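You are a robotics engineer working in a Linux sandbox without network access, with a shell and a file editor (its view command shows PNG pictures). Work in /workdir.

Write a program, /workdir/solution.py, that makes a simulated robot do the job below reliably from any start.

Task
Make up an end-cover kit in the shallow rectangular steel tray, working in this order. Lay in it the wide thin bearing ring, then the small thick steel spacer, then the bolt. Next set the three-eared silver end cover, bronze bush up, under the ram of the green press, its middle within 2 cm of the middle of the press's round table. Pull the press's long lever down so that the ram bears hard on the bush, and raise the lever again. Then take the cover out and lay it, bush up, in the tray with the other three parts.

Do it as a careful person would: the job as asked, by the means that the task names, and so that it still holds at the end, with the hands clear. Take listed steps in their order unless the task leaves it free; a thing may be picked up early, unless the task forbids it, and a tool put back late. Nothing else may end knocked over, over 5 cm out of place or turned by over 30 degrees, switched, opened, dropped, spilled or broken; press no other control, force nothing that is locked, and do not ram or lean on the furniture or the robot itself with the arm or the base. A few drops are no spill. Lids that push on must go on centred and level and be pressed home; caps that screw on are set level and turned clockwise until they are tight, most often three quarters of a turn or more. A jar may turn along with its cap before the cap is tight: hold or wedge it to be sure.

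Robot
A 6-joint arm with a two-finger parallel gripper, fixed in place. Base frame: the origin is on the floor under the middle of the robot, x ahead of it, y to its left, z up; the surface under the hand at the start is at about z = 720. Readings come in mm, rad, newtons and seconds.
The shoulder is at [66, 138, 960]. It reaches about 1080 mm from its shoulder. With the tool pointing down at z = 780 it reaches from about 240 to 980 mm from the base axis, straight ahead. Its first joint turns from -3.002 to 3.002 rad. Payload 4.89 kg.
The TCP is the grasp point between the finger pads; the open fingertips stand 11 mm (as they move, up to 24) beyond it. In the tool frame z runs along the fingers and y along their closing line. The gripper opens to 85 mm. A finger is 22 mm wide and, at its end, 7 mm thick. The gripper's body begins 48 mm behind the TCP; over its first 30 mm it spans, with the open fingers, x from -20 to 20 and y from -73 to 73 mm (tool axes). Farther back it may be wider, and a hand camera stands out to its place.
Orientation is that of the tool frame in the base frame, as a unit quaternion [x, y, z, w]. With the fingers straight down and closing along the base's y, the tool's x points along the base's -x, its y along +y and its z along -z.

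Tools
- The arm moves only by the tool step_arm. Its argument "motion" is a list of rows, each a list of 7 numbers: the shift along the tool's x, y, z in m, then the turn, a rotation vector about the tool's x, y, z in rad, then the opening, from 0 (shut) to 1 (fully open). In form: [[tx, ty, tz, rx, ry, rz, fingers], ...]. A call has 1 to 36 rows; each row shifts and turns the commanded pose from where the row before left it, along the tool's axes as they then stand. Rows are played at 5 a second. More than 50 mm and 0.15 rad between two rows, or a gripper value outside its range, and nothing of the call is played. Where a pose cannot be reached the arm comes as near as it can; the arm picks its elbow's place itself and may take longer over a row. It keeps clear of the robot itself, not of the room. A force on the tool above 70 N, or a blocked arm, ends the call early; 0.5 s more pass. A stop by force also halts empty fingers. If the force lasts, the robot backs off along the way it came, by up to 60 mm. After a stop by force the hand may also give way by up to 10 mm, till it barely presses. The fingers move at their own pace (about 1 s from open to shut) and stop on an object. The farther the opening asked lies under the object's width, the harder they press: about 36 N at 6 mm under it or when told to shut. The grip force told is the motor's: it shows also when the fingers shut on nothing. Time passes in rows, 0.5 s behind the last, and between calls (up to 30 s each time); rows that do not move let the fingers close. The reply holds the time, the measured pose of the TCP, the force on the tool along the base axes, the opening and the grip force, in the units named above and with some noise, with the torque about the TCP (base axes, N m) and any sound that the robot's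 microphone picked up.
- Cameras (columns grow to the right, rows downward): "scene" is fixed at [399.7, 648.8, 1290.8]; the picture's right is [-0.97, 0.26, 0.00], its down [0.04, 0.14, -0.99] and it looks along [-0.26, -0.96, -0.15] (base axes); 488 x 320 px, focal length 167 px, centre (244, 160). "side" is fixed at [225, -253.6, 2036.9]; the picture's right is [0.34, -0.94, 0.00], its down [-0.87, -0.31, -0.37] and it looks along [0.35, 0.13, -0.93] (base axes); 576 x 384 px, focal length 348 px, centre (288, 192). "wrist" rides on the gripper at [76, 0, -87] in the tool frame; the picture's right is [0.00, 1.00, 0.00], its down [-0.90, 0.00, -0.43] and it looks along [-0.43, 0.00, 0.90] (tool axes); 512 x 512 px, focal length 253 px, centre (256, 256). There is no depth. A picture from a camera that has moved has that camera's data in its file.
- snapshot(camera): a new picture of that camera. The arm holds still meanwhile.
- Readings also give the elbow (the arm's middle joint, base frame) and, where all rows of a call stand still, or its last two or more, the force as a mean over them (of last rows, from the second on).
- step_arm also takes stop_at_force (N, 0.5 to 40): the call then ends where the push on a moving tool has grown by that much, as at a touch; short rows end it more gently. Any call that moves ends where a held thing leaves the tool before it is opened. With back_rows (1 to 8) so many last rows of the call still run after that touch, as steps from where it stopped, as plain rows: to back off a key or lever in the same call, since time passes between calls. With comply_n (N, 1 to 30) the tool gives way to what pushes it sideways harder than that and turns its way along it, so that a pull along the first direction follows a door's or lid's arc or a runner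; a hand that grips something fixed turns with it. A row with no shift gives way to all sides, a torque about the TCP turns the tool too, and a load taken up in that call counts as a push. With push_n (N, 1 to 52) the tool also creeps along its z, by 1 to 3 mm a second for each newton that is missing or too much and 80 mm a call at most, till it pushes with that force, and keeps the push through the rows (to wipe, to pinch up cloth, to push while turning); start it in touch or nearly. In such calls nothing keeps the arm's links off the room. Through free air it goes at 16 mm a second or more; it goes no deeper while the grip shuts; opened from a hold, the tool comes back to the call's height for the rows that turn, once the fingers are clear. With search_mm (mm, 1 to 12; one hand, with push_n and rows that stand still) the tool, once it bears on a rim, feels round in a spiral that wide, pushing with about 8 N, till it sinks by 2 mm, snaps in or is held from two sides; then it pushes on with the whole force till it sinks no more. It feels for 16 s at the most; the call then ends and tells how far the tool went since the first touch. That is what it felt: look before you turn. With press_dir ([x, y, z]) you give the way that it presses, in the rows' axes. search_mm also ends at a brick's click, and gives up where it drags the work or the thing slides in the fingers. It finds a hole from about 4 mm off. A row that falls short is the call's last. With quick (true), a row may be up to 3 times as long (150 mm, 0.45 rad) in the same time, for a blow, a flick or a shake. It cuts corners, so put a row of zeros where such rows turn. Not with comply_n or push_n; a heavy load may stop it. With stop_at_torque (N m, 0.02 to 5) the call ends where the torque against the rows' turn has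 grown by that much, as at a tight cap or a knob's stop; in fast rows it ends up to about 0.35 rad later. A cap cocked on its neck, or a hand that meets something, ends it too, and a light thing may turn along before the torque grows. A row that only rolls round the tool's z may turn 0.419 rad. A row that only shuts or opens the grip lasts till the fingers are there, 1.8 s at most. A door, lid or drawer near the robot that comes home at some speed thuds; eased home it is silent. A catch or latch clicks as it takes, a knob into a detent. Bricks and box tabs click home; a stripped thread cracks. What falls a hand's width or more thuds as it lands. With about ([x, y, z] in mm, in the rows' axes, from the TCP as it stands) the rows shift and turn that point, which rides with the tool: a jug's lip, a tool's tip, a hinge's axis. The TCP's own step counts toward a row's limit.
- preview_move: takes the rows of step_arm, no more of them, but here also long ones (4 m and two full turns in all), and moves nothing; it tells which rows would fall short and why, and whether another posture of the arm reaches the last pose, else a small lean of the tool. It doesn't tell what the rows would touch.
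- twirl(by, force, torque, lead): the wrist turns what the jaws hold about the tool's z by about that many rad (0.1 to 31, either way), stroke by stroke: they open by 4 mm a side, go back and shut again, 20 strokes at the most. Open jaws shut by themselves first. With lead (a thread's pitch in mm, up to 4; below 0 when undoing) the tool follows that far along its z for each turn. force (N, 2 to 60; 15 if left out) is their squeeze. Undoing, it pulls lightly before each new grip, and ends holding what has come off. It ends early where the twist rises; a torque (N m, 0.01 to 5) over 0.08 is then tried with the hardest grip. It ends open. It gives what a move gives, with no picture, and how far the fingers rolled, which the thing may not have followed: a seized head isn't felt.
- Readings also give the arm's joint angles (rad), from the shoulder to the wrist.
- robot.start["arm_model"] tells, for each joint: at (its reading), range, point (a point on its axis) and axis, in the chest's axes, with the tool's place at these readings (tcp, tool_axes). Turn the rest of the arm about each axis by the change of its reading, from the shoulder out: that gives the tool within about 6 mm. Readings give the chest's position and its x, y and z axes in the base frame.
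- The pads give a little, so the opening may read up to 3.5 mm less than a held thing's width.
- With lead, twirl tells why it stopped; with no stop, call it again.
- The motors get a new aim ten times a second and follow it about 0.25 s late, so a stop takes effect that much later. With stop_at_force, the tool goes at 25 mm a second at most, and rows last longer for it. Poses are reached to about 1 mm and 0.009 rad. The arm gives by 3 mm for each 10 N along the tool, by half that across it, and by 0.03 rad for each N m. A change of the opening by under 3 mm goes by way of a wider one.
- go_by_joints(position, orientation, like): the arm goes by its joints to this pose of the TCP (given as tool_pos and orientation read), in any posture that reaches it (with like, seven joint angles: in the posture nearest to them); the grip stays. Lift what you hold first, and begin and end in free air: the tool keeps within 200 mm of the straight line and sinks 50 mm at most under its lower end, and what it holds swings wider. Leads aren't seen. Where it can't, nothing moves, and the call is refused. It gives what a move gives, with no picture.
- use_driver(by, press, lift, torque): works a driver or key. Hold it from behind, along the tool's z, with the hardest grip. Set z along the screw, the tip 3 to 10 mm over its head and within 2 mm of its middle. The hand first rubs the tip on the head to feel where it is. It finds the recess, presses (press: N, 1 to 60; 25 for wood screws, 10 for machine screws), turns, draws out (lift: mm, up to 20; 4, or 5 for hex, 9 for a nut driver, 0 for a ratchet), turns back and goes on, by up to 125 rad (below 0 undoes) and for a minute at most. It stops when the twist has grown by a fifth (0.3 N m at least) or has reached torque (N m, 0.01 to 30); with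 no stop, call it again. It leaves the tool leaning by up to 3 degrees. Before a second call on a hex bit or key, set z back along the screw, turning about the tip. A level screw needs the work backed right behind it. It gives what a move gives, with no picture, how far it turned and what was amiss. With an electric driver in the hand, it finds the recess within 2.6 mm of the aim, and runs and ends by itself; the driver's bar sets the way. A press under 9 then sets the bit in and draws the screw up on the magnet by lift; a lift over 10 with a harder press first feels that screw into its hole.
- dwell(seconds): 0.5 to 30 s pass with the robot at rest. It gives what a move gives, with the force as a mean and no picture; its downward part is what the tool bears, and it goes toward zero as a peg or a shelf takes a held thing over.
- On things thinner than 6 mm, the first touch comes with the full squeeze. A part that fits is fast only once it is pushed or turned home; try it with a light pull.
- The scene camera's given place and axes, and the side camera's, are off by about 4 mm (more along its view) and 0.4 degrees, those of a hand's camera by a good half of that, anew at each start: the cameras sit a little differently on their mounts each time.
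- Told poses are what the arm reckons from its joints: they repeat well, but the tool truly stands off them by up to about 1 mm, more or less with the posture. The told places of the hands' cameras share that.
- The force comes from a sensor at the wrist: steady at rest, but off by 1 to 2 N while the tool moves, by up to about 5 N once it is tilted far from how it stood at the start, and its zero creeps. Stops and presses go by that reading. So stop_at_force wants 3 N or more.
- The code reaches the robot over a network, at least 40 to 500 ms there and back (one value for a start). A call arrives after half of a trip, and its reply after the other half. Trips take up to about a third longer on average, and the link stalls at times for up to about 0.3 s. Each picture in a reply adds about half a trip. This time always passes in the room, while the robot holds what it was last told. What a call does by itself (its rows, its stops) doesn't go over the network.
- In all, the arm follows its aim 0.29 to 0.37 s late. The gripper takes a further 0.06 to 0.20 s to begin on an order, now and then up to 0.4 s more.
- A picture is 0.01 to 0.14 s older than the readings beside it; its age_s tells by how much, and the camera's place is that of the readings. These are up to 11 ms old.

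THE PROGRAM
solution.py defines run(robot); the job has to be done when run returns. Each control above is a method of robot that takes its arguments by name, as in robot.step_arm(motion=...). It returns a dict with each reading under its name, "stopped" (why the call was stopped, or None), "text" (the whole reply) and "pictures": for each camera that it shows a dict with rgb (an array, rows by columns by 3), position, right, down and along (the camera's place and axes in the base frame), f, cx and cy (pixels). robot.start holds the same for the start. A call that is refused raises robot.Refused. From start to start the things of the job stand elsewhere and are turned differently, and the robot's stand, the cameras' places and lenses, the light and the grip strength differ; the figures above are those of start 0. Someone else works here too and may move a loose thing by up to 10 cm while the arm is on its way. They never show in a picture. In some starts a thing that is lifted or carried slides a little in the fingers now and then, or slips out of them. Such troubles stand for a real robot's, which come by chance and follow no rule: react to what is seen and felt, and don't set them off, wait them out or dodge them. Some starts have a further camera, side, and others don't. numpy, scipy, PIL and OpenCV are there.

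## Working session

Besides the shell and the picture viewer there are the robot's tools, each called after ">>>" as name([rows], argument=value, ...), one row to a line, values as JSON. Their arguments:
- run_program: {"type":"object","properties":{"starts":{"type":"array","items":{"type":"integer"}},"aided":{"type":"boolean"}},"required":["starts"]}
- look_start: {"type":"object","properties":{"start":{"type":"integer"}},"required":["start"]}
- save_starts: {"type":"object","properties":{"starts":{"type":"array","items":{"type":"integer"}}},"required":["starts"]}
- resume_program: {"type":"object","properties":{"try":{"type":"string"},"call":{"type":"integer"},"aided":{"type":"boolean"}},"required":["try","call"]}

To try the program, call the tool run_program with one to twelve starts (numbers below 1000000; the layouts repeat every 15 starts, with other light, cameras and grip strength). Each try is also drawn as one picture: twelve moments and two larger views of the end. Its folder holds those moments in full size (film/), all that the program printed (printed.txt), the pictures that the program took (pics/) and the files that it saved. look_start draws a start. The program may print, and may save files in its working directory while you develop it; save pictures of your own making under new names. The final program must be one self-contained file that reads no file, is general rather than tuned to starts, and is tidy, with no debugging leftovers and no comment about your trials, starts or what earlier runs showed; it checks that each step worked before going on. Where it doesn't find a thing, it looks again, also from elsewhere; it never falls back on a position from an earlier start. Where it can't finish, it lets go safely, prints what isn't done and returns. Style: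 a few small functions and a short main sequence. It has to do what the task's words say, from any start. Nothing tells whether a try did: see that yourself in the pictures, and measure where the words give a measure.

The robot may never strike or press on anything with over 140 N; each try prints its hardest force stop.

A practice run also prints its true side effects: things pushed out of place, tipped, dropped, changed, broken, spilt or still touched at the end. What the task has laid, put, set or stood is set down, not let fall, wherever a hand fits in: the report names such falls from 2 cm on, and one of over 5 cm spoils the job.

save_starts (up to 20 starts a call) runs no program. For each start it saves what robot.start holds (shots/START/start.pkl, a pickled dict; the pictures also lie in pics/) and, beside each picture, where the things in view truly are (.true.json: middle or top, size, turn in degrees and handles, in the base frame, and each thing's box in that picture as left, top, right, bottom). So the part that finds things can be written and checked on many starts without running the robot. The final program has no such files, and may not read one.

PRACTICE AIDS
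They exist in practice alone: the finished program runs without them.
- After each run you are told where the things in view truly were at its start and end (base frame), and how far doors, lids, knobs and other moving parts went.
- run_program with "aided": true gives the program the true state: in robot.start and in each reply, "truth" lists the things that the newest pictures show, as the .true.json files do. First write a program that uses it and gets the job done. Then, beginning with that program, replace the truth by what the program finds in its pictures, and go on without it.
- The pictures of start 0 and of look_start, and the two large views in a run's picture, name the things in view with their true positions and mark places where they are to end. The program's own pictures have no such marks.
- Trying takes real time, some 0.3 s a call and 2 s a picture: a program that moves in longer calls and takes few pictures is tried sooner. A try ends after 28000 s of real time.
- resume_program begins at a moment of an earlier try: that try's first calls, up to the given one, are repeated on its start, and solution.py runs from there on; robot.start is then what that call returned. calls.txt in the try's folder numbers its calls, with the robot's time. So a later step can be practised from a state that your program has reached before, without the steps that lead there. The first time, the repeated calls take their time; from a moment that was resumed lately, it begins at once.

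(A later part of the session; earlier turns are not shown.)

```bash
cd /workdir; cat dev/head.py
```

```text
"""Makes up an end-cover kit: ring, spacer and bolt into the tray, then the cover through the press.

Things are found by matching their outlines in the hand camera's pictures, and every move is
checked against a ball model of the arm. Lengths are mm, angles degrees, joint angles rad.
"""
from collections import namedtuple

import cv2
import numpy as np
from scipy.spatial.transform import Rotation


import os
P=dict(k=1.35,c=1,s=4,b=1500); P.update(eval(os.environ.get('P','{}')))
class Trouble(Exception):
    """A step did not work."""


# ------------------------------------------------------------------ frames
def turn(axis, degrees):
    angle = np.radians(np.asarray(degrees, float))
    i, j = {"x": (1, 2), "y": (2, 0), "z": (0, 1)}[axis]
    frame = np.tile(np.eye(4), angle.shape + (1, 1))
    frame[..., i, i] = frame[..., j, j] = np.cos(angle)
    frame[..., j, i], frame[..., i, j] = np.sin(angle), -np.sin(angle)
    return frame


def shift(x=0.0, y=0.0, z=0.0):
    offset = np.stack(np.broadcast_arrays(x, y, z), -1)
    frame = np.tile(np.eye(4), offset.shape[:-1] + (1, 1))
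    frame[..., :3, 3] = offset
    return frame


def pointing(heading, tilt):
    """Axes whose z leans from straight down by tilt towards heading."""
    return turn("z", heading) @ turn("y", 180.0 - np.asarray(tilt))


def origin(frame):
    return frame[..., :3, 3]


def yaw_of(frame):
    return np.degrees(np.arctan2(frame[1, 0], frame[0, 0]))


def outward(frame, points):
    """Points given in a frame, in base coordinates."""
    return points @ np.swapaxes(frame[..., :3, :3], -1, -2) + frame[..., None, :3, 3]


def inward(frame, points):
    """Points given in base coordinates, in a frame."""
    return (points - origin(frame)) @ frame[:3, :3]


def apart(a, b):
    return np.linalg.norm((origin(a) - origin(b))[..., :2], axis=-1)


def grid(*axes):
    return [a.ravel() for a in np.meshgrid(*axes, indexing="ij")]


# ------------------------------------------------------------------ what the things look like
# A thing's frame lies under its middle, on what it stands on. A mark (x, y, z, cue, weight) is a
# point where a picture should show an edge (the cue is its normal's angle) or a colour; a weight
# below zero says that it should not. A block (x0, x1, y0, y1, z0, z1, rounding) is solid.
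GREEN, BRONZE, BUSY = -1, -2, -3
Shape = namedtuple("Shape", "marks blocks period radius sure")


def circle(radius, z, weight=1.0, colour=None):
    angles = np.arange(0, 360, 10 if radius > 20 else 15)
    return [(radius * np.cos(np.radians(a)), radius * np.sin(np.radians(a)), z, colour or a, weight / len(angles))
            for a in angles]


def line(x0, y0, x1, y1, z, weight=1.0, colour=None, count=12):
    normal = np.degrees(np.arctan2(y1 - y0, x1 - x0)) % 180 + 90
    return [(x, y, z, colour or normal, weight / count)
            for x, y in np.linspace((x0, y0), (x1, y1), 2 * count + 1)[1::2]]


def mirrored(marks):
    """The marks and their mirror images in the x axis."""
    return marks + [(x, -y, z, cue if cue < 0 else -cue % 180, weight) for x, y, z, cue, weight in marks]


def rectangle(x, y, z, weight=1.0, colour=None):
    return mirrored(line(12 - x, y, x - 12, y, z, weight, colour)
                    + line(x, 0, x, y - 12, z, 0.6 * weight, colour, 8) + line(-x, 0, -x, y - 12, z, 0.6 * weight, colour, 8))


def disc(radius, z0, z1, x=0, y=0):
    return (x, x, y, y, z0, z1, radius)


def cover_marks(bush_top):
    return (circle(35, 9) + circle(26.6, 20.5) + circle(15, bush_top) + circle(11.7, bush_top)
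            + circle(13.3, bush_top, 1.5, BRONZE))


PRESS, TRAY, RING, SPACER, BOLT, COVER = "press", "tray", "bearing ring", "spacer", "bolt", "end cover"
PROUD, FLUSH = 31.0, 20.5
SHAPES = {
    PRESS: Shape(circle(69, 40, 3) + line(-88, -65, -88, 65, 0) + line(-89, -65, -89, 65, 26)
                 + line(-80, -65, -80, 65, 27, 1, GREEN) + line(-20, 0, 90, 0, 260, 1, GREEN) + circle(45, 40, -1, GREEN)
                 + mirrored(line(-80, 75, 150, 75, 27, 1.5) + line(-15, 34, 95, 34, 260, 0.3)
                            + line(60, 55, 145, 55, 27, 0.5, GREEN)),
                 [(-90, 162, -76, 76, 0, 30, 0), disc(69, 0, 40), (85, 150, -25, 25, 0, 260, 0),
                  (-28, 105, -33, 33, 180, 260, 0), disc(20, 102, 114), (-13, 13, -13, 13, 114, 328, 0),
                  (15, 53, -76, -33, 180, 240, 0)], 360, 190, 0.35),
    TRAY: Shape(rectangle(84, 104, 22) + rectangle(83, 103, 22, 1, BUSY) + rectangle(89, 109, 22, -0.7, BUSY),
                [(-85, 85, 99, 105, 0, 25, 0), (-85, 85, -105, -99, 0, 25, 0),
                 (79, 85, -105, 105, 0, 25, 0), (-85, -79, -105, 105, 0, 25, 0)], 180, 135, 0.42),
    COVER: Shape(cover_marks(PROUD), [disc(51, 0, 10), disc(27, 0, 31)], 0, 51, 0.35),
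    RING: Shape(circle(34, 16) + circle(25.2, 16) + circle(13.3, 25, -2, BRONZE), [disc(34, 0, 16)], 0, 34, 0.37),
    SPACER: Shape(circle(21, 18) + circle(9, 18), [disc(21, 0, 18)], 0, 21, 0.43),
    BOLT: Shape(mirrored(line(-21, 4.5, 28, 4.5, 7, 0.45) + line(-21, 1, 28, 1, 7, 0.3) + line(-15, 9, 32, 9, 7, 1)
                         + line(-29, 9, -22, 9, 9, 0.45, count=3) + line(-29, 0, -29, 8, 12, 0.3, count=3)
                         + line(-22, 5, -22, 9, 10, 0.45, count=2) + line(-29, 2.5, 29, 2.5, 7, 0.8, BUSY)
                         + line(22, 2.5, 28, 2.5, 7, 0.65, BUSY, 3) + line(-15, 10, 32, 10, 7, -1, BUSY)
                         + line(33, 2.5, 42, 2.5, 7, -0.85, BUSY, 4) + line(-42, 2.5, -34, 2.5, 7, -0.6, BUSY, 4)
                         + line(33, 3, 45, 3, 7, -0.65, count=4) + line(-45, 3, -33, 3, 7, -0.65, count=4)),
                [(-22, 22, -2, 2, 0, 17, 8)], 360, 30, 0.33),
}
PARTS = (RING, SPACER, BOLT, COVER)
BENCH, PRESS_BASE, PRESS_TABLE, TRAY_FLOOR, TRAY_INSIDE = 720.0, 30.0, 40.0, 3.0, np.array([79.0, 99.0])
LEVER_PIVOT, LEVER_LEAN, HANDLE_RADIUS, HANDLE_WIDTH = shift(34, -60, 218), 24.8, 305.0, 26.0
LEVER_BLOCKS = [disc(6, -35, 260), disc(14, 260, 350)]

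# The bench that the press is bolted to, in the press's frame: its top, and the room to be left to
# the other equipment on and behind it.
BENCH_TOP = [(-490, 368, -436, 1300, -50, 0, 0)]
FITTINGS = [(-147, 3, 310, 430, 0, 30, 0), (-105, -5, 338, 402, 0, 200, 0), (-135, -60, 315, 335, 125, 148, 0),
            (50, 180, 368, 445, 0, 48, 56), (-185, 75, -390, -170, 0, 100, 0), (310, 360, -400, 150, 0, 80, 0),
            (205, 360, -430, -315, 0, 110, 0), (-265, -65, 490, 590, 0, 30, 0), (-200, 100, 630, 1300, 0, 110, 0),
            disc(18, 195, 340, 217, 382), (217, 400, 365, 470, 190, 250, 0), (230, 400, 620, 1300, 0, 600, 0),
            (390, 900, -900, 1300, 0, 1200, 0)]


def gaps(points, frame, blocks):
    """Distance of each point from the nearest of a thing's blocks."""
    x, y, z = np.ascontiguousarray(np.moveaxis(inward(frame, points), -1, 0), np.float32)
    nearest = np.inf
    for x0, x1, y0, y1, z0, z1, rounding in np.asarray(blocks, np.float32):
        level = np.sqrt((x - x.clip(x0, x1)) ** 2 + (y - y.clip(y0, y1)) ** 2) - rounding
        nearest = np.minimum(nearest, np.maximum(level, 0) ** 2 + (z - z.clip(z0, z1)) ** 2)
    return np.sqrt(nearest)


def nearest_gaps(points, solids):
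    return np.min([gaps(points, frame, blocks) for frame, blocks in solids], 0)


# ------------------------------------------------------------------ the arm's shape and reach
SHOULDER = np.array([60.0, 0.0, 960.0])
UPPER_ARM, FOREARM, WRIST_SIDE, WRIST_LINK, HAND_LENGTH = 425.0, 392.0, 134.0, 100.0, 242.0
JOINT_LOW = np.array([-2.85, -1.55, 0.25, -1.05, 0.35, -2.9])
JOINT_HIGH = np.array([2.85, 1.85, 2.76, 4.65, 2.6, 2.9])
CAMERA = shift(76.0, 0.0, -87.0) @ turn("y", -25.5)
STAND = (np.eye(4), [(-200, 178, -225, 150, 0, 797, 0), disc(40, 797, 1500, -83, -170), disc(95, 1470, 1650, -39, -142)])
FULLY_OPEN = 85.0

# A ball (x, y, z, radius, margin) covers a piece of a link, and wants its margin free around it.
UPPER_BALLS = np.array([(0, 0, -100, 62, 10), (0, 0, 0, 62, 10)] + [(0, 138, z, 62, 10) for z in (0, 100, 200, 300)])
FORE_BALLS = np.array([(0, 138, 0, 75, 10), (0, 7, 0, 65, 10), (0, 7, 90, 50, 10)]
                      + [(0, 7, z, 44, 10) for z in (160, 220, 280, 340)] + [(0, y, FOREARM, 48, 10) for y in (-8, 55)])
WRIST_BALLS = np.array([(-12, 0, 0, 48, 10), (45, 0, 0, 45, 10)])
BODY_BALLS = np.array([(0, 0, -255, 50, 10), (0, 0, -205, 44, 8), (0, 0, -165, 42, 6), (0, 0, -125, 42, 5),
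                       (52, 0, -116, 12, 4)]
                      + [ball for s in (-1, 1) for ball in ((81, 10 * s, -100, 20, 4), (-41, 6 * s, -95, 16, 3),
                                                            (-41, 6 * s, -108, 16, 3), (9 * s, 0, -59, 13, 3),
                                                            (0, 18 * s, -72, 21, 3))])


def finger_tip(opening):
    """How far the fingertips stand beyond the TCP."""
    return np.sqrt(57.15**2 - (opening / 2 - 4.8) ** 2) - 32.3


def hand_balls(opening):
    half, tip = opening / 2, finger_tip(opening)
    quarter = [(7, half + 3.5, tip - 4, 4, 2), (5, half + 6.5, tip - 13, 6.5, 2), (5, half + 6.5, tip - 26, 7, 2),
               (8, half + 9, tip - 43, 11, 3), (3, half + 20, tip - 48, 12, 3), (0, 45 + half / 4, -72, 19, 4)]
    fingers = [(sx * x, sy * y, z, r, m) for x, y, z, r, m in quarter for sx in (-1, 1) for sy in (-1, 1)]
    return np.vstack([BODY_BALLS, fingers])


def joints_for(tool):
    """Joint angles (elbow up, wrist not flipped) for tool frames."""
    x, z = tool[..., :3, 0], tool[..., :3, 2]
    wrist = origin(tool) - HAND_LENGTH * z - SHOULDER
    radius = np.maximum(np.hypot(wrist[..., 0], wrist[..., 1]), WRIST_SIDE)
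    q1 = np.arctan2(wrist[..., 1], wrist[..., 0]) - np.arcsin(WRIST_SIDE / radius)
    ahead = np.stack([np.cos(q1), np.sin(q1), 0 * q1], -1)
    left = np.cross((0, 0, 1), ahead)
    link = np.cross(z, left)
    link /= np.linalg.norm(link, axis=-1, keepdims=True) + 1e-9
    end = wrist - WRIST_LINK * link
    out, up = (end * ahead).sum(-1), end[..., 2]
    q3 = np.arccos(np.clip((out**2 + up**2 - UPPER_ARM**2 - FOREARM**2) / (2 * UPPER_ARM * FOREARM), -1, 1))
    q2 = np.arctan2(out, up) - np.arctan2(FOREARM * np.sin(q3), UPPER_ARM + FOREARM * np.cos(q3))
    q4 = q2 + q3 + np.arctan2(link[..., 2], (link * ahead).sum(-1))
    q5 = np.arccos(np.clip((z * left).sum(-1), -1, 1))
    q6 = np.arctan2(-(x * np.cross(z, link)).sum(-1), -(x * link).sum(-1))
    return np.stack([q1, q2, q3, q4, q5, q6], -1)


def links_for(q):
    """Frames of the upper arm, the forearm, the wrist and the tool."""
    q1, q2, q3, q4, q5, q6 = np.moveaxis(np.degrees(q), -1, 0)
    upper = shift(*SHOULDER) @ turn("z", q1) @ turn("y", q2)
    fore = upper @ shift(z=UPPER_ARM) @ turn("y", q3)
    wrist = fore @ shift(0.0, WRIST_SIDE, FOREARM) @ turn("y", -q4)
    tool = wrist @ shift(WRIST_LINK) @ turn("x", 90.0 - q5) @ pointing(0.0, 0.0) @ turn("z", q6) @ shift(z=HAND_LENGTH)
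    return upper, fore, wrist, tool


def clearance(q, hand, solids, slack=0.0):
    """The tightest gap around the arm, in units of its margin: 1 or more is safe."""
    groups = (UPPER_BALLS, FORE_BALLS, WRIST_BALLS, hand)
    upper, fore, wrist, tool = (outward(frame, balls[:, :3]) for frame, balls in zip(links_for(q), groups))
    points, balls = np.concatenate([fore, wrist, tool], -2), np.vstack(groups[1:])
    gap = np.minimum(nearest_gaps(points, solids), points[..., 2] - BENCH + 10 * (balls[:, 3] < 8))
    room = ((gap - balls[:, 3] - np.asarray(slack)[..., None]) / balls[:, 4]).min(-1)
    bulky = hand[:, 3] > 15
    own = np.linalg.norm(tool[..., bulky, None, :] - np.concatenate([upper, fore], -2)[..., None, :, :], axis=-1)
    own = (own - hand[bulky, 3, None] - np.vstack(groups[:2])[:, 3]).min((-1, -2)) / 10
    return np.min([room, own, 1 + 20 * np.minimum(q - JOINT_LOW, JOINT_HIGH - q).min(-1)], 0)


def route(start, goal, hand, solids, toll):
    """Tool frames along the cheapest clear way found; toll(points) is the cost of a millimetre."""
    rng = np.random.default_rng(0)
    ends = np.array([start, goal])
    along = np.linspace(0, 3, 46)
    blend = np.maximum(0, 1 - abs(along[:, None] - np.arange(4)))
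    slack = np.minimum(12.0, 40 * np.minimum(along, 3 - along))
    need = min(1.0, clearance(joints_for(ends), hand, solids).min() - 0.1)
    for scatter in (0.5, 1, 2, 3, 4, 5):
        size = scatter * np.linspace(0, 1, 250)[:, None, None] * np.array([0, 1, 1, 0])[:, None]
        noise = size * (rng.normal(size=(250, 1, 9)) + 0.6 * rng.normal(size=(250, 4, 9)))
        ways = links_for(blend @ (np.linspace(*joints_for(ends), 4) + 0.1 * noise[..., :6]))[-1]
        ways[..., :3, 3] = blend @ (np.linspace(*origin(ends), 4) + (150, 150, 60) * noise[..., 6:] / 1.5)
        q = joints_for(ways)
        strides = np.linalg.norm(np.diff(origin(ways), axis=1), axis=-1)
        swings = np.linalg.norm(np.diff(q, axis=1), axis=-1)
        cost = (strides * toll(origin(ways)[:, 1:]) + 30 * swings).sum(-1)
        for k in np.argsort(cost):
            if swings[k].max() < 0.3 and clearance(q[k], hand, solids, slack).min() >= need:
                rows = np.cumsum(np.maximum(strides[k] / 25, swings[k] / 0.12)).astype(int)
                return [*ways[k, 1:-1][np.diff(rows) > 0], goal]
    raise Trouble("there is no clear way")


# ------------------------------------------------------------------ finding things in pictures
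class View:
    """A picture of the hand camera, turned into edge and colour cues, with the hand blanked out."""

    def __init__(self, picture, camera_error, hand_points, hand_radii):
        self.frame = np.eye(4)
        self.frame[:3] = np.column_stack([picture[k] for k in ("right", "down", "along", "position")])
        self.frame = self.frame @ shift(*camera_error)
        self.focal, self.centre = picture["f"], (picture["cx"] - 0.5, picture["cy"] - 0.5)
        self.free = np.ones(picture["rgb"].shape[:2], np.float32)
        for u, v, depth, radius in zip(*self.project(hand_points), hand_radii):
            if depth > radius + 10:
                cv2.circle(self.free, (int(u), int(v)), int((radius + 4) * self.focal / depth), 0, -1)
        rgb = cv2.GaussianBlur(picture["rgb"].astype(np.float32), (0, 0), 0.9)
        rgb *= 100 / np.maximum(np.median(rgb[self.free > 0], 0), 1)
        r, g, b = np.moveaxis(rgb, -1, 0)
        grey = (r + g + b) / 3
        squares = sum((cv2.Sobel(c, -1, 1, 0) + 1j * cv2.Sobel(c, -1, 0, 1)) ** 2 for c in (grey, (r - g) / 2))
        strength = abs(squares)
        grain = 12 * np.median(strength[self.free > 0]) + 10
        edges = P['k'] * squares / (strength + grain + P['c'] * cv2.GaussianBlur(strength, (0, 0), P['s']))
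        self.layers = [self.free, edges.real.copy(), edges.imag.copy(),
                       np.clip((g - np.maximum(r, b)) / (grey + 10) * 8 - 0.4, 0, 1),
                       np.clip((np.minimum(r, g) - b) / (grey + 10) * 5 - 0.4, 0, 1),
                       cv2.GaussianBlur(strength / (strength + grain + P['b']), (0, 0), 1.0)]

    def project(self, points):
        x, y, depth = np.moveaxis(inward(self.frame, points), -1, 0)
        scale = self.focal / np.maximum(depth, 1.0)
        return (self.centre[0] + x * scale).astype(np.float32), (self.centre[1] + y * scale).astype(np.float32), depth

    def cues_on(self, plane):
        """For a level grid of points: is it seen, its edge (at twice the normal's angle), its other cues."""
        u, v, depth = self.project(plane)
        u[depth < 20] = -9
        seen, real, imag, *others = (cv2.remap(layer, u, v, cv2.INTER_LINEAR) for layer in self.layers)
        du, dv = (along_x + 1j * along_y for along_x, along_y in (np.gradient(u), np.gradient(v)))
        strength = np.hypot(real, imag)
        edge = (strength + real) * du**2 + 2 * imag * du * dv + (strength - real) * dv**2
        edge *= strength / (abs(edge) + 1e-12)
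        return np.array([np.ones_like(seen), edge.real, edge.imag, *others]) * seen


def match(marks, views, near, radius, step, yaws):
    """For a level grid of places around near: the places, how well the marks fit there, and at which yaw."""
    marks = np.array(marks)
    inner, rim = int(radius / step), int(np.hypot(marks[:, 0], marks[:, 1]).max() / step) + 2
    axis = step * np.arange(-inner - rim, inner + rim + 1)
    plane = np.stack(np.broadcast_arrays(axis[:, None], axis, 0.0), -1) + near
    maps = {}
    for z in set(marks[:, 2]):
        seen, real, imag, *others = sum(view.cues_on(plane + (0, 0, z)) for view in views)
        seen = np.maximum(seen, min(len(views), 1.5))
        maps.update({(z, cue): layer / seen for cue, layer in zip((GREEN, BRONZE, BUSY), others)})
        for k in range(12):
            maps[z, k] = (real * np.float32(np.cos(k * np.pi / 6)) + imag * np.float32(np.sin(k * np.pi / 6))) / seen
    size = 2 * inner + 1
    best, best_yaw = np.full((size, size), -9.0), np.zeros((size, size))
    for yaw in yaws:
        fit = np.zeros((size, size), np.float32)
        cells = np.round(outward(turn("z", yaw), marks[:, :3])[:, :2] / step).astype(int) + rim
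        for (i, j), (z, cue, weight) in zip(cells, marks[:, 2:].tolist()):
            fit += weight * maps[z, cue if cue < 0 else round((cue + yaw) / 15) % 12][i:i + size, j:j + size]
        best_yaw[fit > best], best = yaw, np.maximum(best, fit)
    places = plane[rim:-rim, rim:-rim].reshape(-1, 3)
    return places, best.ravel() / marks[:, 4].clip(0).sum(), best_yaw.ravel()


def find(shape, views, near, radius, allowed):
    """The frame where a shape fits best within radius of near, and how well (up to 1)."""
    step = max(1.0, min(np.linalg.norm(origin(view.frame) - near) / view.focal for view in views))
    yaw_step = min(10.0, np.degrees(2 * step / shape.radius))
    places, fits, yaws = match(shape.marks, views, near, radius, step, np.arange(0, shape.period or 1, yaw_step))
    fits[~allowed(places)] = -1
    k = fits.argmax()
    if fits[k] == -1:
        return shift(*near), -1
    around = yaws[k] + np.linspace(-yaw_step, yaw_step, 9) if shape.period else [0.0]
    places, fits, yaws = match(shape.marks, views, places[k], 2 * step, step / 2, around)
    k = fits.argmax()
    return shift(*places[k]) @ turn("z", yaws[k]), fits[k]


# ------------------------------------------------------------------ the robot at its bench
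```

```bash
cd /workdir; cat dev/rest.py
```

```text
Hold = namedtuple("Hold", "name width tool")  # a part, its width between the pads, the tool's frame in the part's


class Cell:
    """Moves the robot and keeps what is known about the bench."""

    def __init__(self, robot):
        self.robot, self.reading = robot, robot.start
        self.tool, self.opening, self.hold = self.measured(), FULLY_OPEN, None
        self.at, self.set_down, self.shapes = {}, set(), dict(SHAPES)
        self.camera_error = np.zeros(3)
        self.overview = [self.view_of(robot.start)]

    def measured(self):
        tool = shift(*self.reading["tool_pos"])
        tool[:3, :3] = Rotation.from_quat(self.reading["orientation"]).as_matrix()
        return tool

    @property
    def width(self):
        return min(self.reading["gripper_width"], FULLY_OPEN)

    def hand(self):
        """Balls that cover the hand and what it holds."""
        if not self.hold:
            return hand_balls(self.width)
        rim = [mark[:2] + (9,) for mark in circle(SHAPES[self.hold.name].radius - 9, 0)[::3]]
        load = inward(self.hold.tool, np.array(rim + [(0, 0, 20)]))
        return np.vstack([hand_balls(self.width), [(*point, 11, 4) for point in load]])

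    def lever(self, angle):
        return self.at[PRESS] @ LEVER_PIVOT @ turn("y", LEVER_LEAN - np.asarray(angle))

    def solids(self, *without):
        solids = [STAND] + [(frame, SHAPES[name].blocks) for name, frame in self.at.items() if name not in without]
        if PRESS in self.at and PRESS not in without:
            solids += [(self.at[PRESS], FITTINGS), (self.lever(0), LEVER_BLOCKS)]
        return solids

    def rows(self, frames, step):
        rows = []
        for last, frame in zip([self.tool, *frames], frames):
            change = np.linalg.inv(last) @ frame
            way, spin = origin(change), Rotation.from_matrix(change[:3, :3]).as_rotvec()
            count = int(max(1, np.ceil(np.linalg.norm(way) / step), np.ceil(np.linalg.norm(spin) / 0.14)))
            for k in range(count):
                ahead = Rotation.from_rotvec(-spin * k / count).apply(way / count / 1000)
                rows.append([*ahead.tolist(), *(spin / count).tolist(), self.opening / FULLY_OPEN])
        return rows

    def play(self, frames, step=45.0, **guard):
        """Moves through the tool frames; tells whether it got to the end."""
        rows = self.rows(frames, step)
        for first in range(0, len(rows), 36):
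            try:
                self.reading = self.robot.step_arm(motion=rows[first:first + 36], **guard)
            except self.robot.Refused as refusal:
                self.tool = self.measured()
                raise Trouble(f"a move was refused ({refusal})") from None
            if self.hold and self.width < 0.7 * self.hold.width - 3:
                self.let_go()
            if self.reading["stopped"] or "out of reach" in self.reading["text"]:
                self.tool = self.measured()
                return False
        self.tool = frames[-1]
        return True

    def let_go(self):
        """Notes that the part is no longer held; it is taken to lie under the hand."""
        part = self.measured() @ np.linalg.inv(self.hold.tool)
        self.at[self.hold.name] = shift(*origin(part)[:2], BENCH) @ turn("z", yaw_of(part))
        self.hold = None

    def fingers(self, opening):
        self.opening = float(min(opening, FULLY_OPEN))
        self.play([self.tool])
        return self.width

    def back_out(self, frames, step=10.0):
        """Goes back along the frames, from wherever it is among them, to the first."""
        for _ in range(3):
            nearest = np.linalg.norm(origin(np.array(frames)) - origin(self.tool), axis=-1).argmin()
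            if self.play(frames[max(nearest - 1, 0)::-1], step):
                return

    def toll(self, points):
        """A part is carried low and not over the equipment, so that it comes to no harm if it slips."""
        if not self.hold:
            return 1.0
        beside = nearest_gaps(points * (1, 1, 0) + (0, 0, BENCH), self.solids(TRAY))
        inside = gaps(points * (1, 1, 0) + (0, 0, BENCH), self.at[PRESS], [(-420, 300, -370, 1200, 0, 0, 0)])
        return 1 + (points[..., 2] - BENCH) / 60 + np.clip(90 - beside, 0, 90) / 12 + inside / 12

    def travel(self, goal):
        """Goes through free air, and brings the commanded pose in line with the measured one."""
        frames, hold = [self.tool, *route(self.tool, goal, self.hand(), self.solids(), self.toll)], self.hold
        if not self.play(frames[1:]) or hold is not self.hold:
            if hold is not self.hold:
                raise Trouble(f"the {hold.name} slipped out of the fingers")
            self.back_out(frames, 45.0)
            raise Trouble("the arm was stopped on its way")
        error = np.linalg.inv(self.tool) @ self.measured()
        if Rotation.from_matrix(error[:3, :3]).magnitude() > 0.012:
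            self.tool = self.measured()
        elif np.linalg.norm(origin(error)) > 1.3:
            self.tool = self.tool @ shift(*origin(error))

    def view_of(self, reply):
        balls = self.hand()
        return View(reply["pictures"]["wrist"], self.camera_error, outward(self.measured(), balls[:, :3]), balls[:, 3])

    def snapshot(self):
        return self.view_of(self.robot.snapshot(camera="wrist"))

    def look_at(self, target, distance, unlike=()):
        """A view of a point from about that far, steep and unhindered, and unlike the given views."""
        far, heading, slant, roll = grid((1, 1.2, 1.5), np.arange(0, 360, 20), (8, 20, 32, 45), (0, 90, 180, 270))
        eyes = shift(*target) @ pointing(heading, slant) @ shift(z=-far * distance) @ turn("z", roll) @ turn("y", -7)
        tools = eyes @ np.linalg.inv(CAMERA)
        q = joints_for(tools)
        sight = target + np.linspace(0.15, 0.9, 14)[:, None, None] * (origin(eyes) - target)
        hidden = np.maximum(45 - nearest_gaps(sight + (0, 0, 30), self.solids(*PARTS, TRAY)).min(0), 0)
        cost = slant / 25 + 3 * far + hidden / 8 + 0.4 * np.linalg.norm(q - joints_for(self.tool), axis=-1)
        for view in unlike:
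            cost += 1.5 * eyes[:, :3, 1] @ view.frame[:3, 1] + 6 * np.maximum(eyes[:, :3, 2] @ view.frame[:3, 2], 0.8)
        high_enough = origin(tools)[:, 2] > BENCH + (60 if PRESS in self.at else 590)
        cost[~high_enough | (clearance(q, self.hand(), self.solids(), 15.0) < 1)] = np.inf
        if np.isinf(cost.min()):
            raise Trouble("there is no place to look from")
        self.travel(tools[cost.argmin()])
        return self.snapshot()


# ------------------------------------------------------------------ looking for things
def in_tray(cell, frame):
    return TRAY in cell.at and (abs(inward(cell.at[TRAY], origin(frame))[:2]) < TRAY_INSIDE).all()


def in_press(cell, frame):
    return origin(frame)[2] > BENCH + PRESS_TABLE / 2 and apart(frame, cell.at[PRESS]) < 90


def spot(cell, name, views, near, radius, shun=()):
    """Where a thing shows best in the views, on a free place around near, and how well."""
    def allowed(places):
        free = np.linalg.norm(places[:, :2], axis=-1) < 1200
        for place in shun:
            free &= np.linalg.norm((places - origin(place))[:, :2], axis=-1) > 40
        if name != PRESS:
            free &= gaps(places, cell.at[PRESS], BENCH_TOP + SHAPES[PRESS].blocks[:2]) < 1
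            free &= nearest_gaps(places + (0, 0, 8), cell.solids(name, *PARTS if name == TRAY else ())) > 4
        return free

    by_press = name in PARTS and apart(shift(*near), cell.at[PRESS]) < radius + 100
    frame, fit = max((find(cell.shapes[name], views, np.array([*near[:2], BENCH + level]), radius, allowed)
                      for level in (0, PRESS_BASE, PRESS_TABLE)[:3 if by_press else 1]), key=lambda found: found[1])
    if name in cell.at and SHAPES[name].period == 180 and frame[:2, 0] @ cell.at[name][:2, 0] < 0:
        frame = frame @ turn("z", 180)
    return shift(z=TRAY_FLOOR * (name in PARTS and in_tray(cell, frame))) @ frame, fit


def survey(cell, lap):
    """New views of the whole bench, from other places on each lap."""
    if PRESS not in cell.at:
        headings = np.array([(0, -50), (50, 100), (-100, 0)][lap % 3]) + 9 * lap
        targets, distance = outward(turn("z", headings), np.array([(650.0, 0, BENCH)]))[:, 0], 800
    else:
        middles = np.array([(-280, -170, 0), (-280, 130, 0), (-280, 430, 0), (80, 210, 0)])
        targets, distance = outward(cell.at[PRESS], middles + (40 * lap, -50 * lap, 0)), 400 - 40 * lap
    return [cell.look_at(target, distance, cell.overview[-1:] * bool(lap)) for target in targets]


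def guesses(cell, name):
    """Places worth a close look, with the fit to ask for there: where the thing was last, then what
    ever new surveys suggest."""
    if name in cell.at:
        yield cell.at[name], SHAPES[name].sure
    for lap in range(4):
        if lap or name in cell.at:
            cell.overview = survey(cell, lap)
        middle = (0, 0, BENCH) if name == PRESS else outward(cell.at[PRESS], np.array([(-60.0, 100, 0)]))[0]
        tried = []
        for _ in range(3):
            frame, fit = spot(cell, name, cell.overview, middle, 1200 if name == PRESS else 560, tried)
            if fit < SHAPES[name].sure / 2:
                break
            tried.append(frame)
            yield frame, SHAPES[name].sure * (1 - 0.07 * lap)


def locate(cell, name, looks=1):
    """Finds a thing, and makes sure of it in the middle of that many close views."""
    distance = 170 + 1.3 * SHAPES[name].radius if PRESS in cell.at else 720
    for guess, needed in guesses(cell, name):
        views = []
        while len(views) < looks + 2:
            views.append(cell.look_at(origin(guess) + (0, 0, 15), distance, views))
            frame, fit = spot(cell, name, views[-looks:], origin(guess), 130)
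            if fit >= needed and apart(frame, guess) < 30 and len(views) >= looks:
                cell.at[name] = frame
                return frame
            if fit >= 0.7 * needed:
                guess = frame
            elif len(views) > looks:
                break
    raise Trouble(f"the {name} was not found")


def calibrate(cell):
    """Works out how the camera really sits, from four views of the cover."""
    for _ in range(3):
        middle = origin(locate(cell, COVER))
        views, lhs, rhs = [], [], []
        for _ in range(4):
            view = cell.look_at(middle + (0, 0, FLUSH), 210, views)
            views.append(view)
            seen = origin(spot(cell, COVER, [view], middle, 15)[0]) + (0, 0, FLUSH)
            ray = (seen - origin(view.frame)) / np.linalg.norm(seen - origin(view.frame))
            across = np.eye(3) - np.outer(ray, ray)
            lhs.append(across @ np.hstack([np.eye(3), -view.frame[:3, :2]]))
            rhs.append(across @ (seen - middle - (0, 0, FLUSH)))
        lhs, rhs = np.vstack(lhs), np.concatenate(rhs)
        fix = np.linalg.solve(lhs.T @ lhs + np.diag([0, 0, 0.5, 0.03, 0.03]), lhs.T @ rhs)
        if abs(lhs @ fix - rhs).max() < 2.5:
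            cell.camera_error = cell.camera_error + (fix[3], fix[4], 0)
            return


def take_stock(cell):
    locate(cell, PRESS)
    cell.overview = survey(cell, 0)
    calibrate(cell)
    locate(cell, PRESS, looks=3)
    for name in (TRAY, BOLT, SPACER, RING):
        locate(cell, name)


# ------------------------------------------------------------------ planning a transfer
# A grip has a width, and a frame in the part's that lies level with the pads' lowest corner. The
# first of a part's grips is the usual one; the others are for when it lies close to something.
Grip = namedtuple("Grip", "width frame")
GRIPS = {RING: [Grip(68, shift(z=2.5)), Grip(11, shift(0, 28.3, 2.5))],
         SPACER: [Grip(42, shift(z=2.5))],
         BOLT: [Grip(10, shift(z=2.0)), Grip(58, shift(z=2.0) @ turn("z", 90)), Grip(58, shift(0, 5, 2.0) @ turn("z", 90))],
         COVER: [Grip(53, shift(z=10.0))]}
TILTS, HEADINGS, PRESS_HEADINGS = np.arange(-40, 51, 10), np.arange(0, 360, 15), np.arange(-40, 41, 10)
ROOMY, TIGHT = (22, 0.0), (12, -2.5)  # how much wider than the part the fingers open, and the slack


def tool_for(grip, tilt):
    """The tool's frame in the part's."""
    lean = np.radians(tilt)
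    rise = 11 * abs(np.sin(lean)) + 10 * np.cos(lean)
    return grip.frame @ shift(z=rise) @ pointing(0.0, tilt) @ shift(z=10 - finger_tip(grip.width))


def way_in(cell, frame):
    """The shifts, from outside to none, by which the hand comes to a part at this frame."""
    if in_press(cell, frame):
        steps = np.array([(-165, 0, 15), (-80, 0, 12), (-40, 0, 12), (0, 0, 12), (0, 0, 0)])
        return shift(*(steps @ cell.at[PRESS][:3, :3].T).T)
    return shift(z=np.array([55, 35, 14, 0]))


def spine(name, frames):
    """Points along the middle of a part at these frames, and how far the part stands out from them."""
    x0, x1, _, half, _, _, rounding = SHAPES[name].blocks[0]
    return outward(frames, np.array([(x0, 0, 5), (0, 0, 5), (x1, 0, 5)])), rounding + half


def rate(cell, name, frames, tools, opening, slack=0.0, free=3.0):
    """How good it is to hold a part at frames[place, heading] with each of the tool frames: 0 where
    it is unsafe, else more than 1. free is the room that the part itself has there."""
    hand, solids = hand_balls(min(opening, FULLY_OPEN)), cell.solids(name)
    poses = frames[:, :, None] @ tools
    q = joints_for(way_in(cell, frames[0, 0])[:, None, None, None] @ poses)
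    room = np.minimum(free, 3.0)[..., None] * ((q > JOINT_LOW) & (q < JOINT_HIGH)).all((0, -1))
    for posture in q[::-1]:
        good = room >= 1
        room[good] = np.minimum(room[good], clearance(posture[good], hand, solids, slack))
    awkward = 0.6 * np.arccos(-poses[..., 2, 2]) + 0.3 * abs(q[-1, ..., 4] - np.pi / 2) + 0.08 * abs(q[-1, ..., 5])
    return np.where(room < 1, 0, room + 1.5 - awkward)


def spread(frame, xs, ys, headings=HEADINGS):
    """Frames [place, heading] on a grid in the given frame."""
    return frame @ shift(*grid(xs, ys))[:, None] @ turn("z", headings)


def tray_places(cell, name, tools, width):
    """Places in the tray, rated also by the room that they leave for the cover."""
    spans = [np.linspace(-half, half, int(half / 3) + 1) for half in TRAY_INSIDE - spine(name, np.eye(4))[1] - 8]
    places = spread(cell.at[TRAY] @ shift(z=TRAY_FLOOR), *spans)
    points, thickness = spine(name, places)
    free = (nearest_gaps(points, cell.solids(name)).min(-1) - thickness) / 4
    if name != COVER and COVER not in cell.set_down:
        grip = GRIPS[COVER][0]
        last, rating = tray_places(cell, COVER, tool_for(grip, TILTS), grip.width)
        gap = np.linalg.norm(points[..., None, :2] - origin(last)[:, 0, :2], axis=-1).min(-2) - thickness
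        left = np.minimum((gap - SHAPES[COVER].radius) / 4, rating.max((1, 2)) - 1).max(-1)
        free = np.minimum(free, np.maximum(left, 1))
    return places, rate(cell, name, places, tools, width + 12, free=free)


def press_places(cell, name, tools, width):
    places = spread(cell.at[PRESS] @ shift(z=PRESS_TABLE), [-2], [0], PRESS_HEADINGS)
    return places, rate(cell, name, places, tools, width + 12)


def bench_places(cell, name, tools, width):
    places = spread(cell.at[PRESS], np.arange(-380, -180, 45), np.arange(-130, 320, 55))
    free = (nearest_gaps(origin(places), cell.solids(name)) - SHAPES[name].radius) / 25
    nearness = 1 - apart(places[:, :1, None], cell.tool) / 4000
    return places, rate(cell, name, places, tools, width + 22, free=free) * nearness


def grips_in_reach(cell, name):
    """The ways to take a part, best first: its frames, their ratings, tool frames, width and opening."""
    frame = cell.at[name]
    picks = spread(frame, [0], [0], (0, 180) if SHAPES[name].period else HEADINGS)
    if in_press(cell, frame):
        picks = spread(shift(*origin(frame)), [0], [0], yaw_of(cell.at[PRESS]) + PRESS_HEADINGS)
    for spare, slack in (ROOMY, TIGHT):
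        for grip in GRIPS[name]:
            tools = tool_for(grip, TILTS)
            taking = rate(cell, name, picks, tools, grip.width + spare, slack)[0]
            if taking.any():
                yield picks[0], taking, tools, grip.width, grip.width + spare


def plan_transfer(cell, name, destination):
    """How to hold a part, how far to open for it, and the frames to take it from and to set it at: that
    is a free place on the bench if no one grip serves both where it lies and where it is to go."""
    for picks, taking, tools, width, opening in grips_in_reach(cell, name):
        places, setting = destination(cell, name, tools, width)
        both = np.minimum(taking.max(0), setting)
        if both.max() < max(1, min(taking.max(), setting.max(), 3.5) - 1):
            onward = setting.max((0, 1)) if setting.any() else 1.0
            places, setting = bench_places(cell, name, tools, width)
            later = np.minimum(setting, onward).max((1, 2), keepdims=True)
            both = np.minimum(np.minimum(taking.max(0), setting), later)
        if both.max() >= 1:
            place, heading, tilt = np.unravel_index((both + 0.1 * setting).argmax(), both.shape)
            return Hold(name, width, tools[tilt]), opening, picks[taking[:, tilt].argmax()], places[place, heading]
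    raise Trouble(f"there is no safe way to move the {name}")


# ------------------------------------------------------------------ taking and setting down
def feel_down(cell, way, beyond):
    """Follows the way in gently, and that far beyond it; tells how far from its end the hand stopped."""
    if cell.play(way[1:-1], 5, stop_at_force=7):
        cell.play([shift(z=-beyond) @ way[-1]], 1.5, stop_at_force=4.5)
    return np.linalg.norm(origin(cell.measured()) - origin(way[-1]))


def pick_up(cell, hold, opening, frame):
    name, way = hold.name, way_in(cell, frame) @ frame @ hold.tool
    cell.fingers(opening)
    cell.travel(way[0])
    try:
        if not in_press(cell, frame):
            cell.play(way[1:2], 5, stop_at_force=7)
            seen, fit = spot(cell, name, [cell.snapshot()], origin(frame), 30)
            if fit < 0.6 * SHAPES[name].sure or apart(seen, frame) > 12:
                raise Trouble(f"the {name} is no longer where it was")
        if feel_down(cell, way, 0) > 8:
            raise Trouble(f"the fingers met something on the way to the {name}")
        if not -7 < cell.fingers(0) - hold.width < 5:
            cell.fingers(opening)
            raise Trouble(f"the {name} was not between the fingers")
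        cell.hold = hold
        cell.set_down.discard(name)
        del cell.at[name]
    finally:
        cell.back_out(way)
    if not cell.hold:
        raise Trouble(f"the {name} slipped out of the fingers")


def set_down(cell, frame, tolerance=14):
    hold, way = cell.hold, way_in(cell, frame) @ frame @ cell.hold.tool
    cell.travel(way[0])
    try:
        short = feel_down(cell, way, 6)
        if not cell.hold:
            raise Trouble(f"the {hold.name} slipped out of the fingers")
        if short > tolerance:
            raise Trouble(f"the {hold.name} met something on the way down")
        cell.at[hold.name], cell.hold = frame, None
        cell.set_down.add(hold.name)
        cell.fingers(hold.width + 12)
    finally:
        cell.back_out(way)


def free_hand(cell):
    """Sets down on the bench whatever the hand still holds."""
    for _ in range(3):
        if cell.hold:
            places, rating = bench_places(cell, cell.hold.name, cell.hold.tool[None], cell.hold.width)
            try:
                set_down(cell, places[np.unravel_index(rating.argmax(), rating.shape)[:2]], 40)
            except Trouble as trouble:
                print(f"While freeing the hand: {trouble}.")
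    if cell.hold:
        raise Trouble(f"the {cell.hold.name} could not be set down")


def bring(cell, name, destination, arrived):
    """Moves a part until it has been set down, and is seen, where it is to be."""
    for _ in range(10):
        if arrived(cell, name):
            return
        try:
            hold, opening, source, target = plan_transfer(cell, name, destination)
            pick_up(cell, hold, opening, source)
            set_down(cell, target)
        except Trouble as trouble:
            print(f"Trying again: {trouble}.")
            free_hand(cell)
    raise Trouble(f"the {name} could not be brought to its place")


def lies_in_tray(cell, name):
    """Looks at the tray, at what has been laid in it, and at the part."""
    laid = {part: np.linalg.inv(cell.at[TRAY]) @ cell.at[part] for part in PARTS if in_tray(cell, cell.at[part])}
    tray = locate(cell, TRAY)
    cell.at.update({part: tray @ frame for part, frame in laid.items()})
    frame = locate(cell, name)
    points, thickness = spine(name, frame)
    clear = nearest_gaps(points, cell.solids(name)).min() > thickness - 6
    return name in cell.set_down and in_tray(cell, frame) and clear


def stands_under_ram(cell, name):
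    frame = locate(cell, name)
    return name in cell.set_down and in_press(cell, frame) and apart(frame, cell.at[PRESS]) < 9


def lay_in_tray(cell, *names):
    for name in names:
        bring(cell, name, tray_places, lies_in_tray)


# ------------------------------------------------------------------ the lever
FREE_TRAVEL, BUSH_MET, BUSH_HOME, LEVER_END = 68.0, 95.0, 105.0, 114.5  # angles of the lever
HARD_PUSH, HARDEST_PUSH = 46.0, 60.0


def round_handle(cell, angle, heading, tilt, flip):
    """Tool frames with the handle between the fingers, which come from the side."""
    lever = cell.lever(angle)
    z = (cell.at[PRESS] @ pointing(heading, tilt))[..., :3, 2]
    y = np.cross(z, lever[..., :3, 2]) * np.asarray(flip)[..., None]
    y /= np.linalg.norm(y, axis=-1, keepdims=True)
    tool = np.tile(np.eye(4), y.shape[:-1] + (1, 1))
    tool[..., :3, :] = np.stack(np.broadcast_arrays(np.cross(y, z), y, z, origin(lever @ shift(z=HANDLE_RADIUS))), -1)
    return tool @ shift(z=9)


def plan_stroke(cell):
    """The hand's frame as a function of the lever's angle, clear over the whole stroke."""
    heading, tilt, flip = grid(np.arange(-80, -34, 5), np.arange(40, 101, 10), (-1, 1))
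    hand = hand_balls(FULLY_OPEN)
    room = [clearance(joints_for(round_handle(cell, angle, heading, tilt, flip)), hand,
                      cell.solids()[:-1] + [(cell.lever(angle), LEVER_BLOCKS[:1])]) for angle in range(-10, 126, 9)]
    outside = round_handle(cell, 0, heading, tilt, flip) @ shift(z=-90)
    room = np.min(room + [clearance(joints_for(outside), hand, cell.solids())], 0)
    k = np.argmax(np.minimum(room, 3) - 0.02 * abs(heading + 60) - 0.01 * abs(tilt - 70) - 9 * (room < 1))
    if room[k] < 1:
        raise Trouble("the lever is out of reach")
    return lambda angle: round_handle(cell, angle, heading[k], tilt[k], flip[k])


def handle_is_there(cell):
    width = cell.fingers(HANDLE_WIDTH - 10)
    cell.fingers(FULLY_OPEN)
    return abs(width - HANDLE_WIDTH) < 7


def lever_angle(cell):
    """The lever's angle while the upper finger bears on its handle."""
    x, _, z = inward(cell.lever(0), origin(cell.measured()))
    return np.degrees(np.arctan2(-x, z) - (cell.width - HANDLE_WIDTH) / 2 / HANDLE_RADIUS)


def pull_down(cell, hand_at):
    """Pulls until the ram bears hard; tells whether it met the bush and pushed it home. The fingers
    stay against their open stop, where the handle cannot force them."""
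    aim, angle, push, met = FREE_TRAVEL, 0.0, 0.0, False
    moving = cell.play(hand_at(np.linspace(0, aim, 25)[1:]), 20)
    while moving and angle < LEVER_END and aim < LEVER_END + 14 and push < (HARD_PUSH if angle > BUSH_HOME else HARDEST_PUSH):
        aim += np.clip((HARD_PUSH + 8 - push) / 13, 0.5, 3.0)
        moving = cell.play([hand_at(aim)], 5)
        angle, push = lever_angle(cell), cell.lever(aim)[:3, 0] @ cell.reading["force"]
        met |= push > 14 and angle < BUSH_MET
    if met and angle > BUSH_HOME:
        cell.shapes[COVER] = SHAPES[COVER]._replace(marks=cover_marks(FLUSH))
    return cell.shapes[COVER] is not SHAPES[COVER] and push >= HARD_PUSH and BUSH_HOME < angle < LEVER_END


def raise_lever(cell, hand_at):
    cell.back_out(hand_at(np.arange(-2, 131, 3)), 20)
    cell.play(hand_at(np.arange(-2.5, -10, -0.5)), 5, stop_at_force=6)
    cell.play([hand_at(0)], 10)
    if not handle_is_there(cell):
        raise Trouble("the lever did not come up with the hand")


def work_lever(cell):
    """One stroke down and up; tells whether it pressed the bush."""
    hand_at = plan_stroke(cell)
    cell.fingers(FULLY_OPEN)
    cell.travel(hand_at(0) @ shift(z=-90))
    try:
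        if not (cell.play([hand_at(0)], 5, stop_at_force=8) and handle_is_there(cell)):
            return False
        pressed = pull_down(cell, hand_at)
        raise_lever(cell, hand_at)
        return pressed
    finally:
        cell.play([cell.tool @ shift(z=-90)], 20)


def press_bush(cell):
    for _ in range(3):
        bring(cell, COVER, press_places, stands_under_ram)
        if work_lever(cell):
            return
        print("Trying again: the ram was not felt to push the bush home.")
        locate(cell, PRESS, looks=3)
    raise Trouble("the bush could not be pressed")


# ------------------------------------------------------------------ the job
STEPS = [("find the things", take_stock),
         ("lay the ring in the tray", lay_in_tray, RING),
         ("lay the spacer in the tray", lay_in_tray, SPACER),
         ("lay the bolt in the tray", lay_in_tray, BOLT),
         ("press the cover's bush and raise the lever", press_bush),
         ("lay the cover in the tray", lay_in_tray, COVER),
         ("see that the kit is complete", lay_in_tray, RING, SPACER, BOLT)]


def run(robot):
    cell = Cell(robot)
    for done, (_, step, *parts) in enumerate(STEPS):
        try:
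            step(cell, *parts)
        except Trouble as trouble:
            print(f"Stopped, as {trouble}. Not done: {'; '.join(what for what, *_ in STEPS[done:])}.")
            return
    print("The kit is made up.")
```

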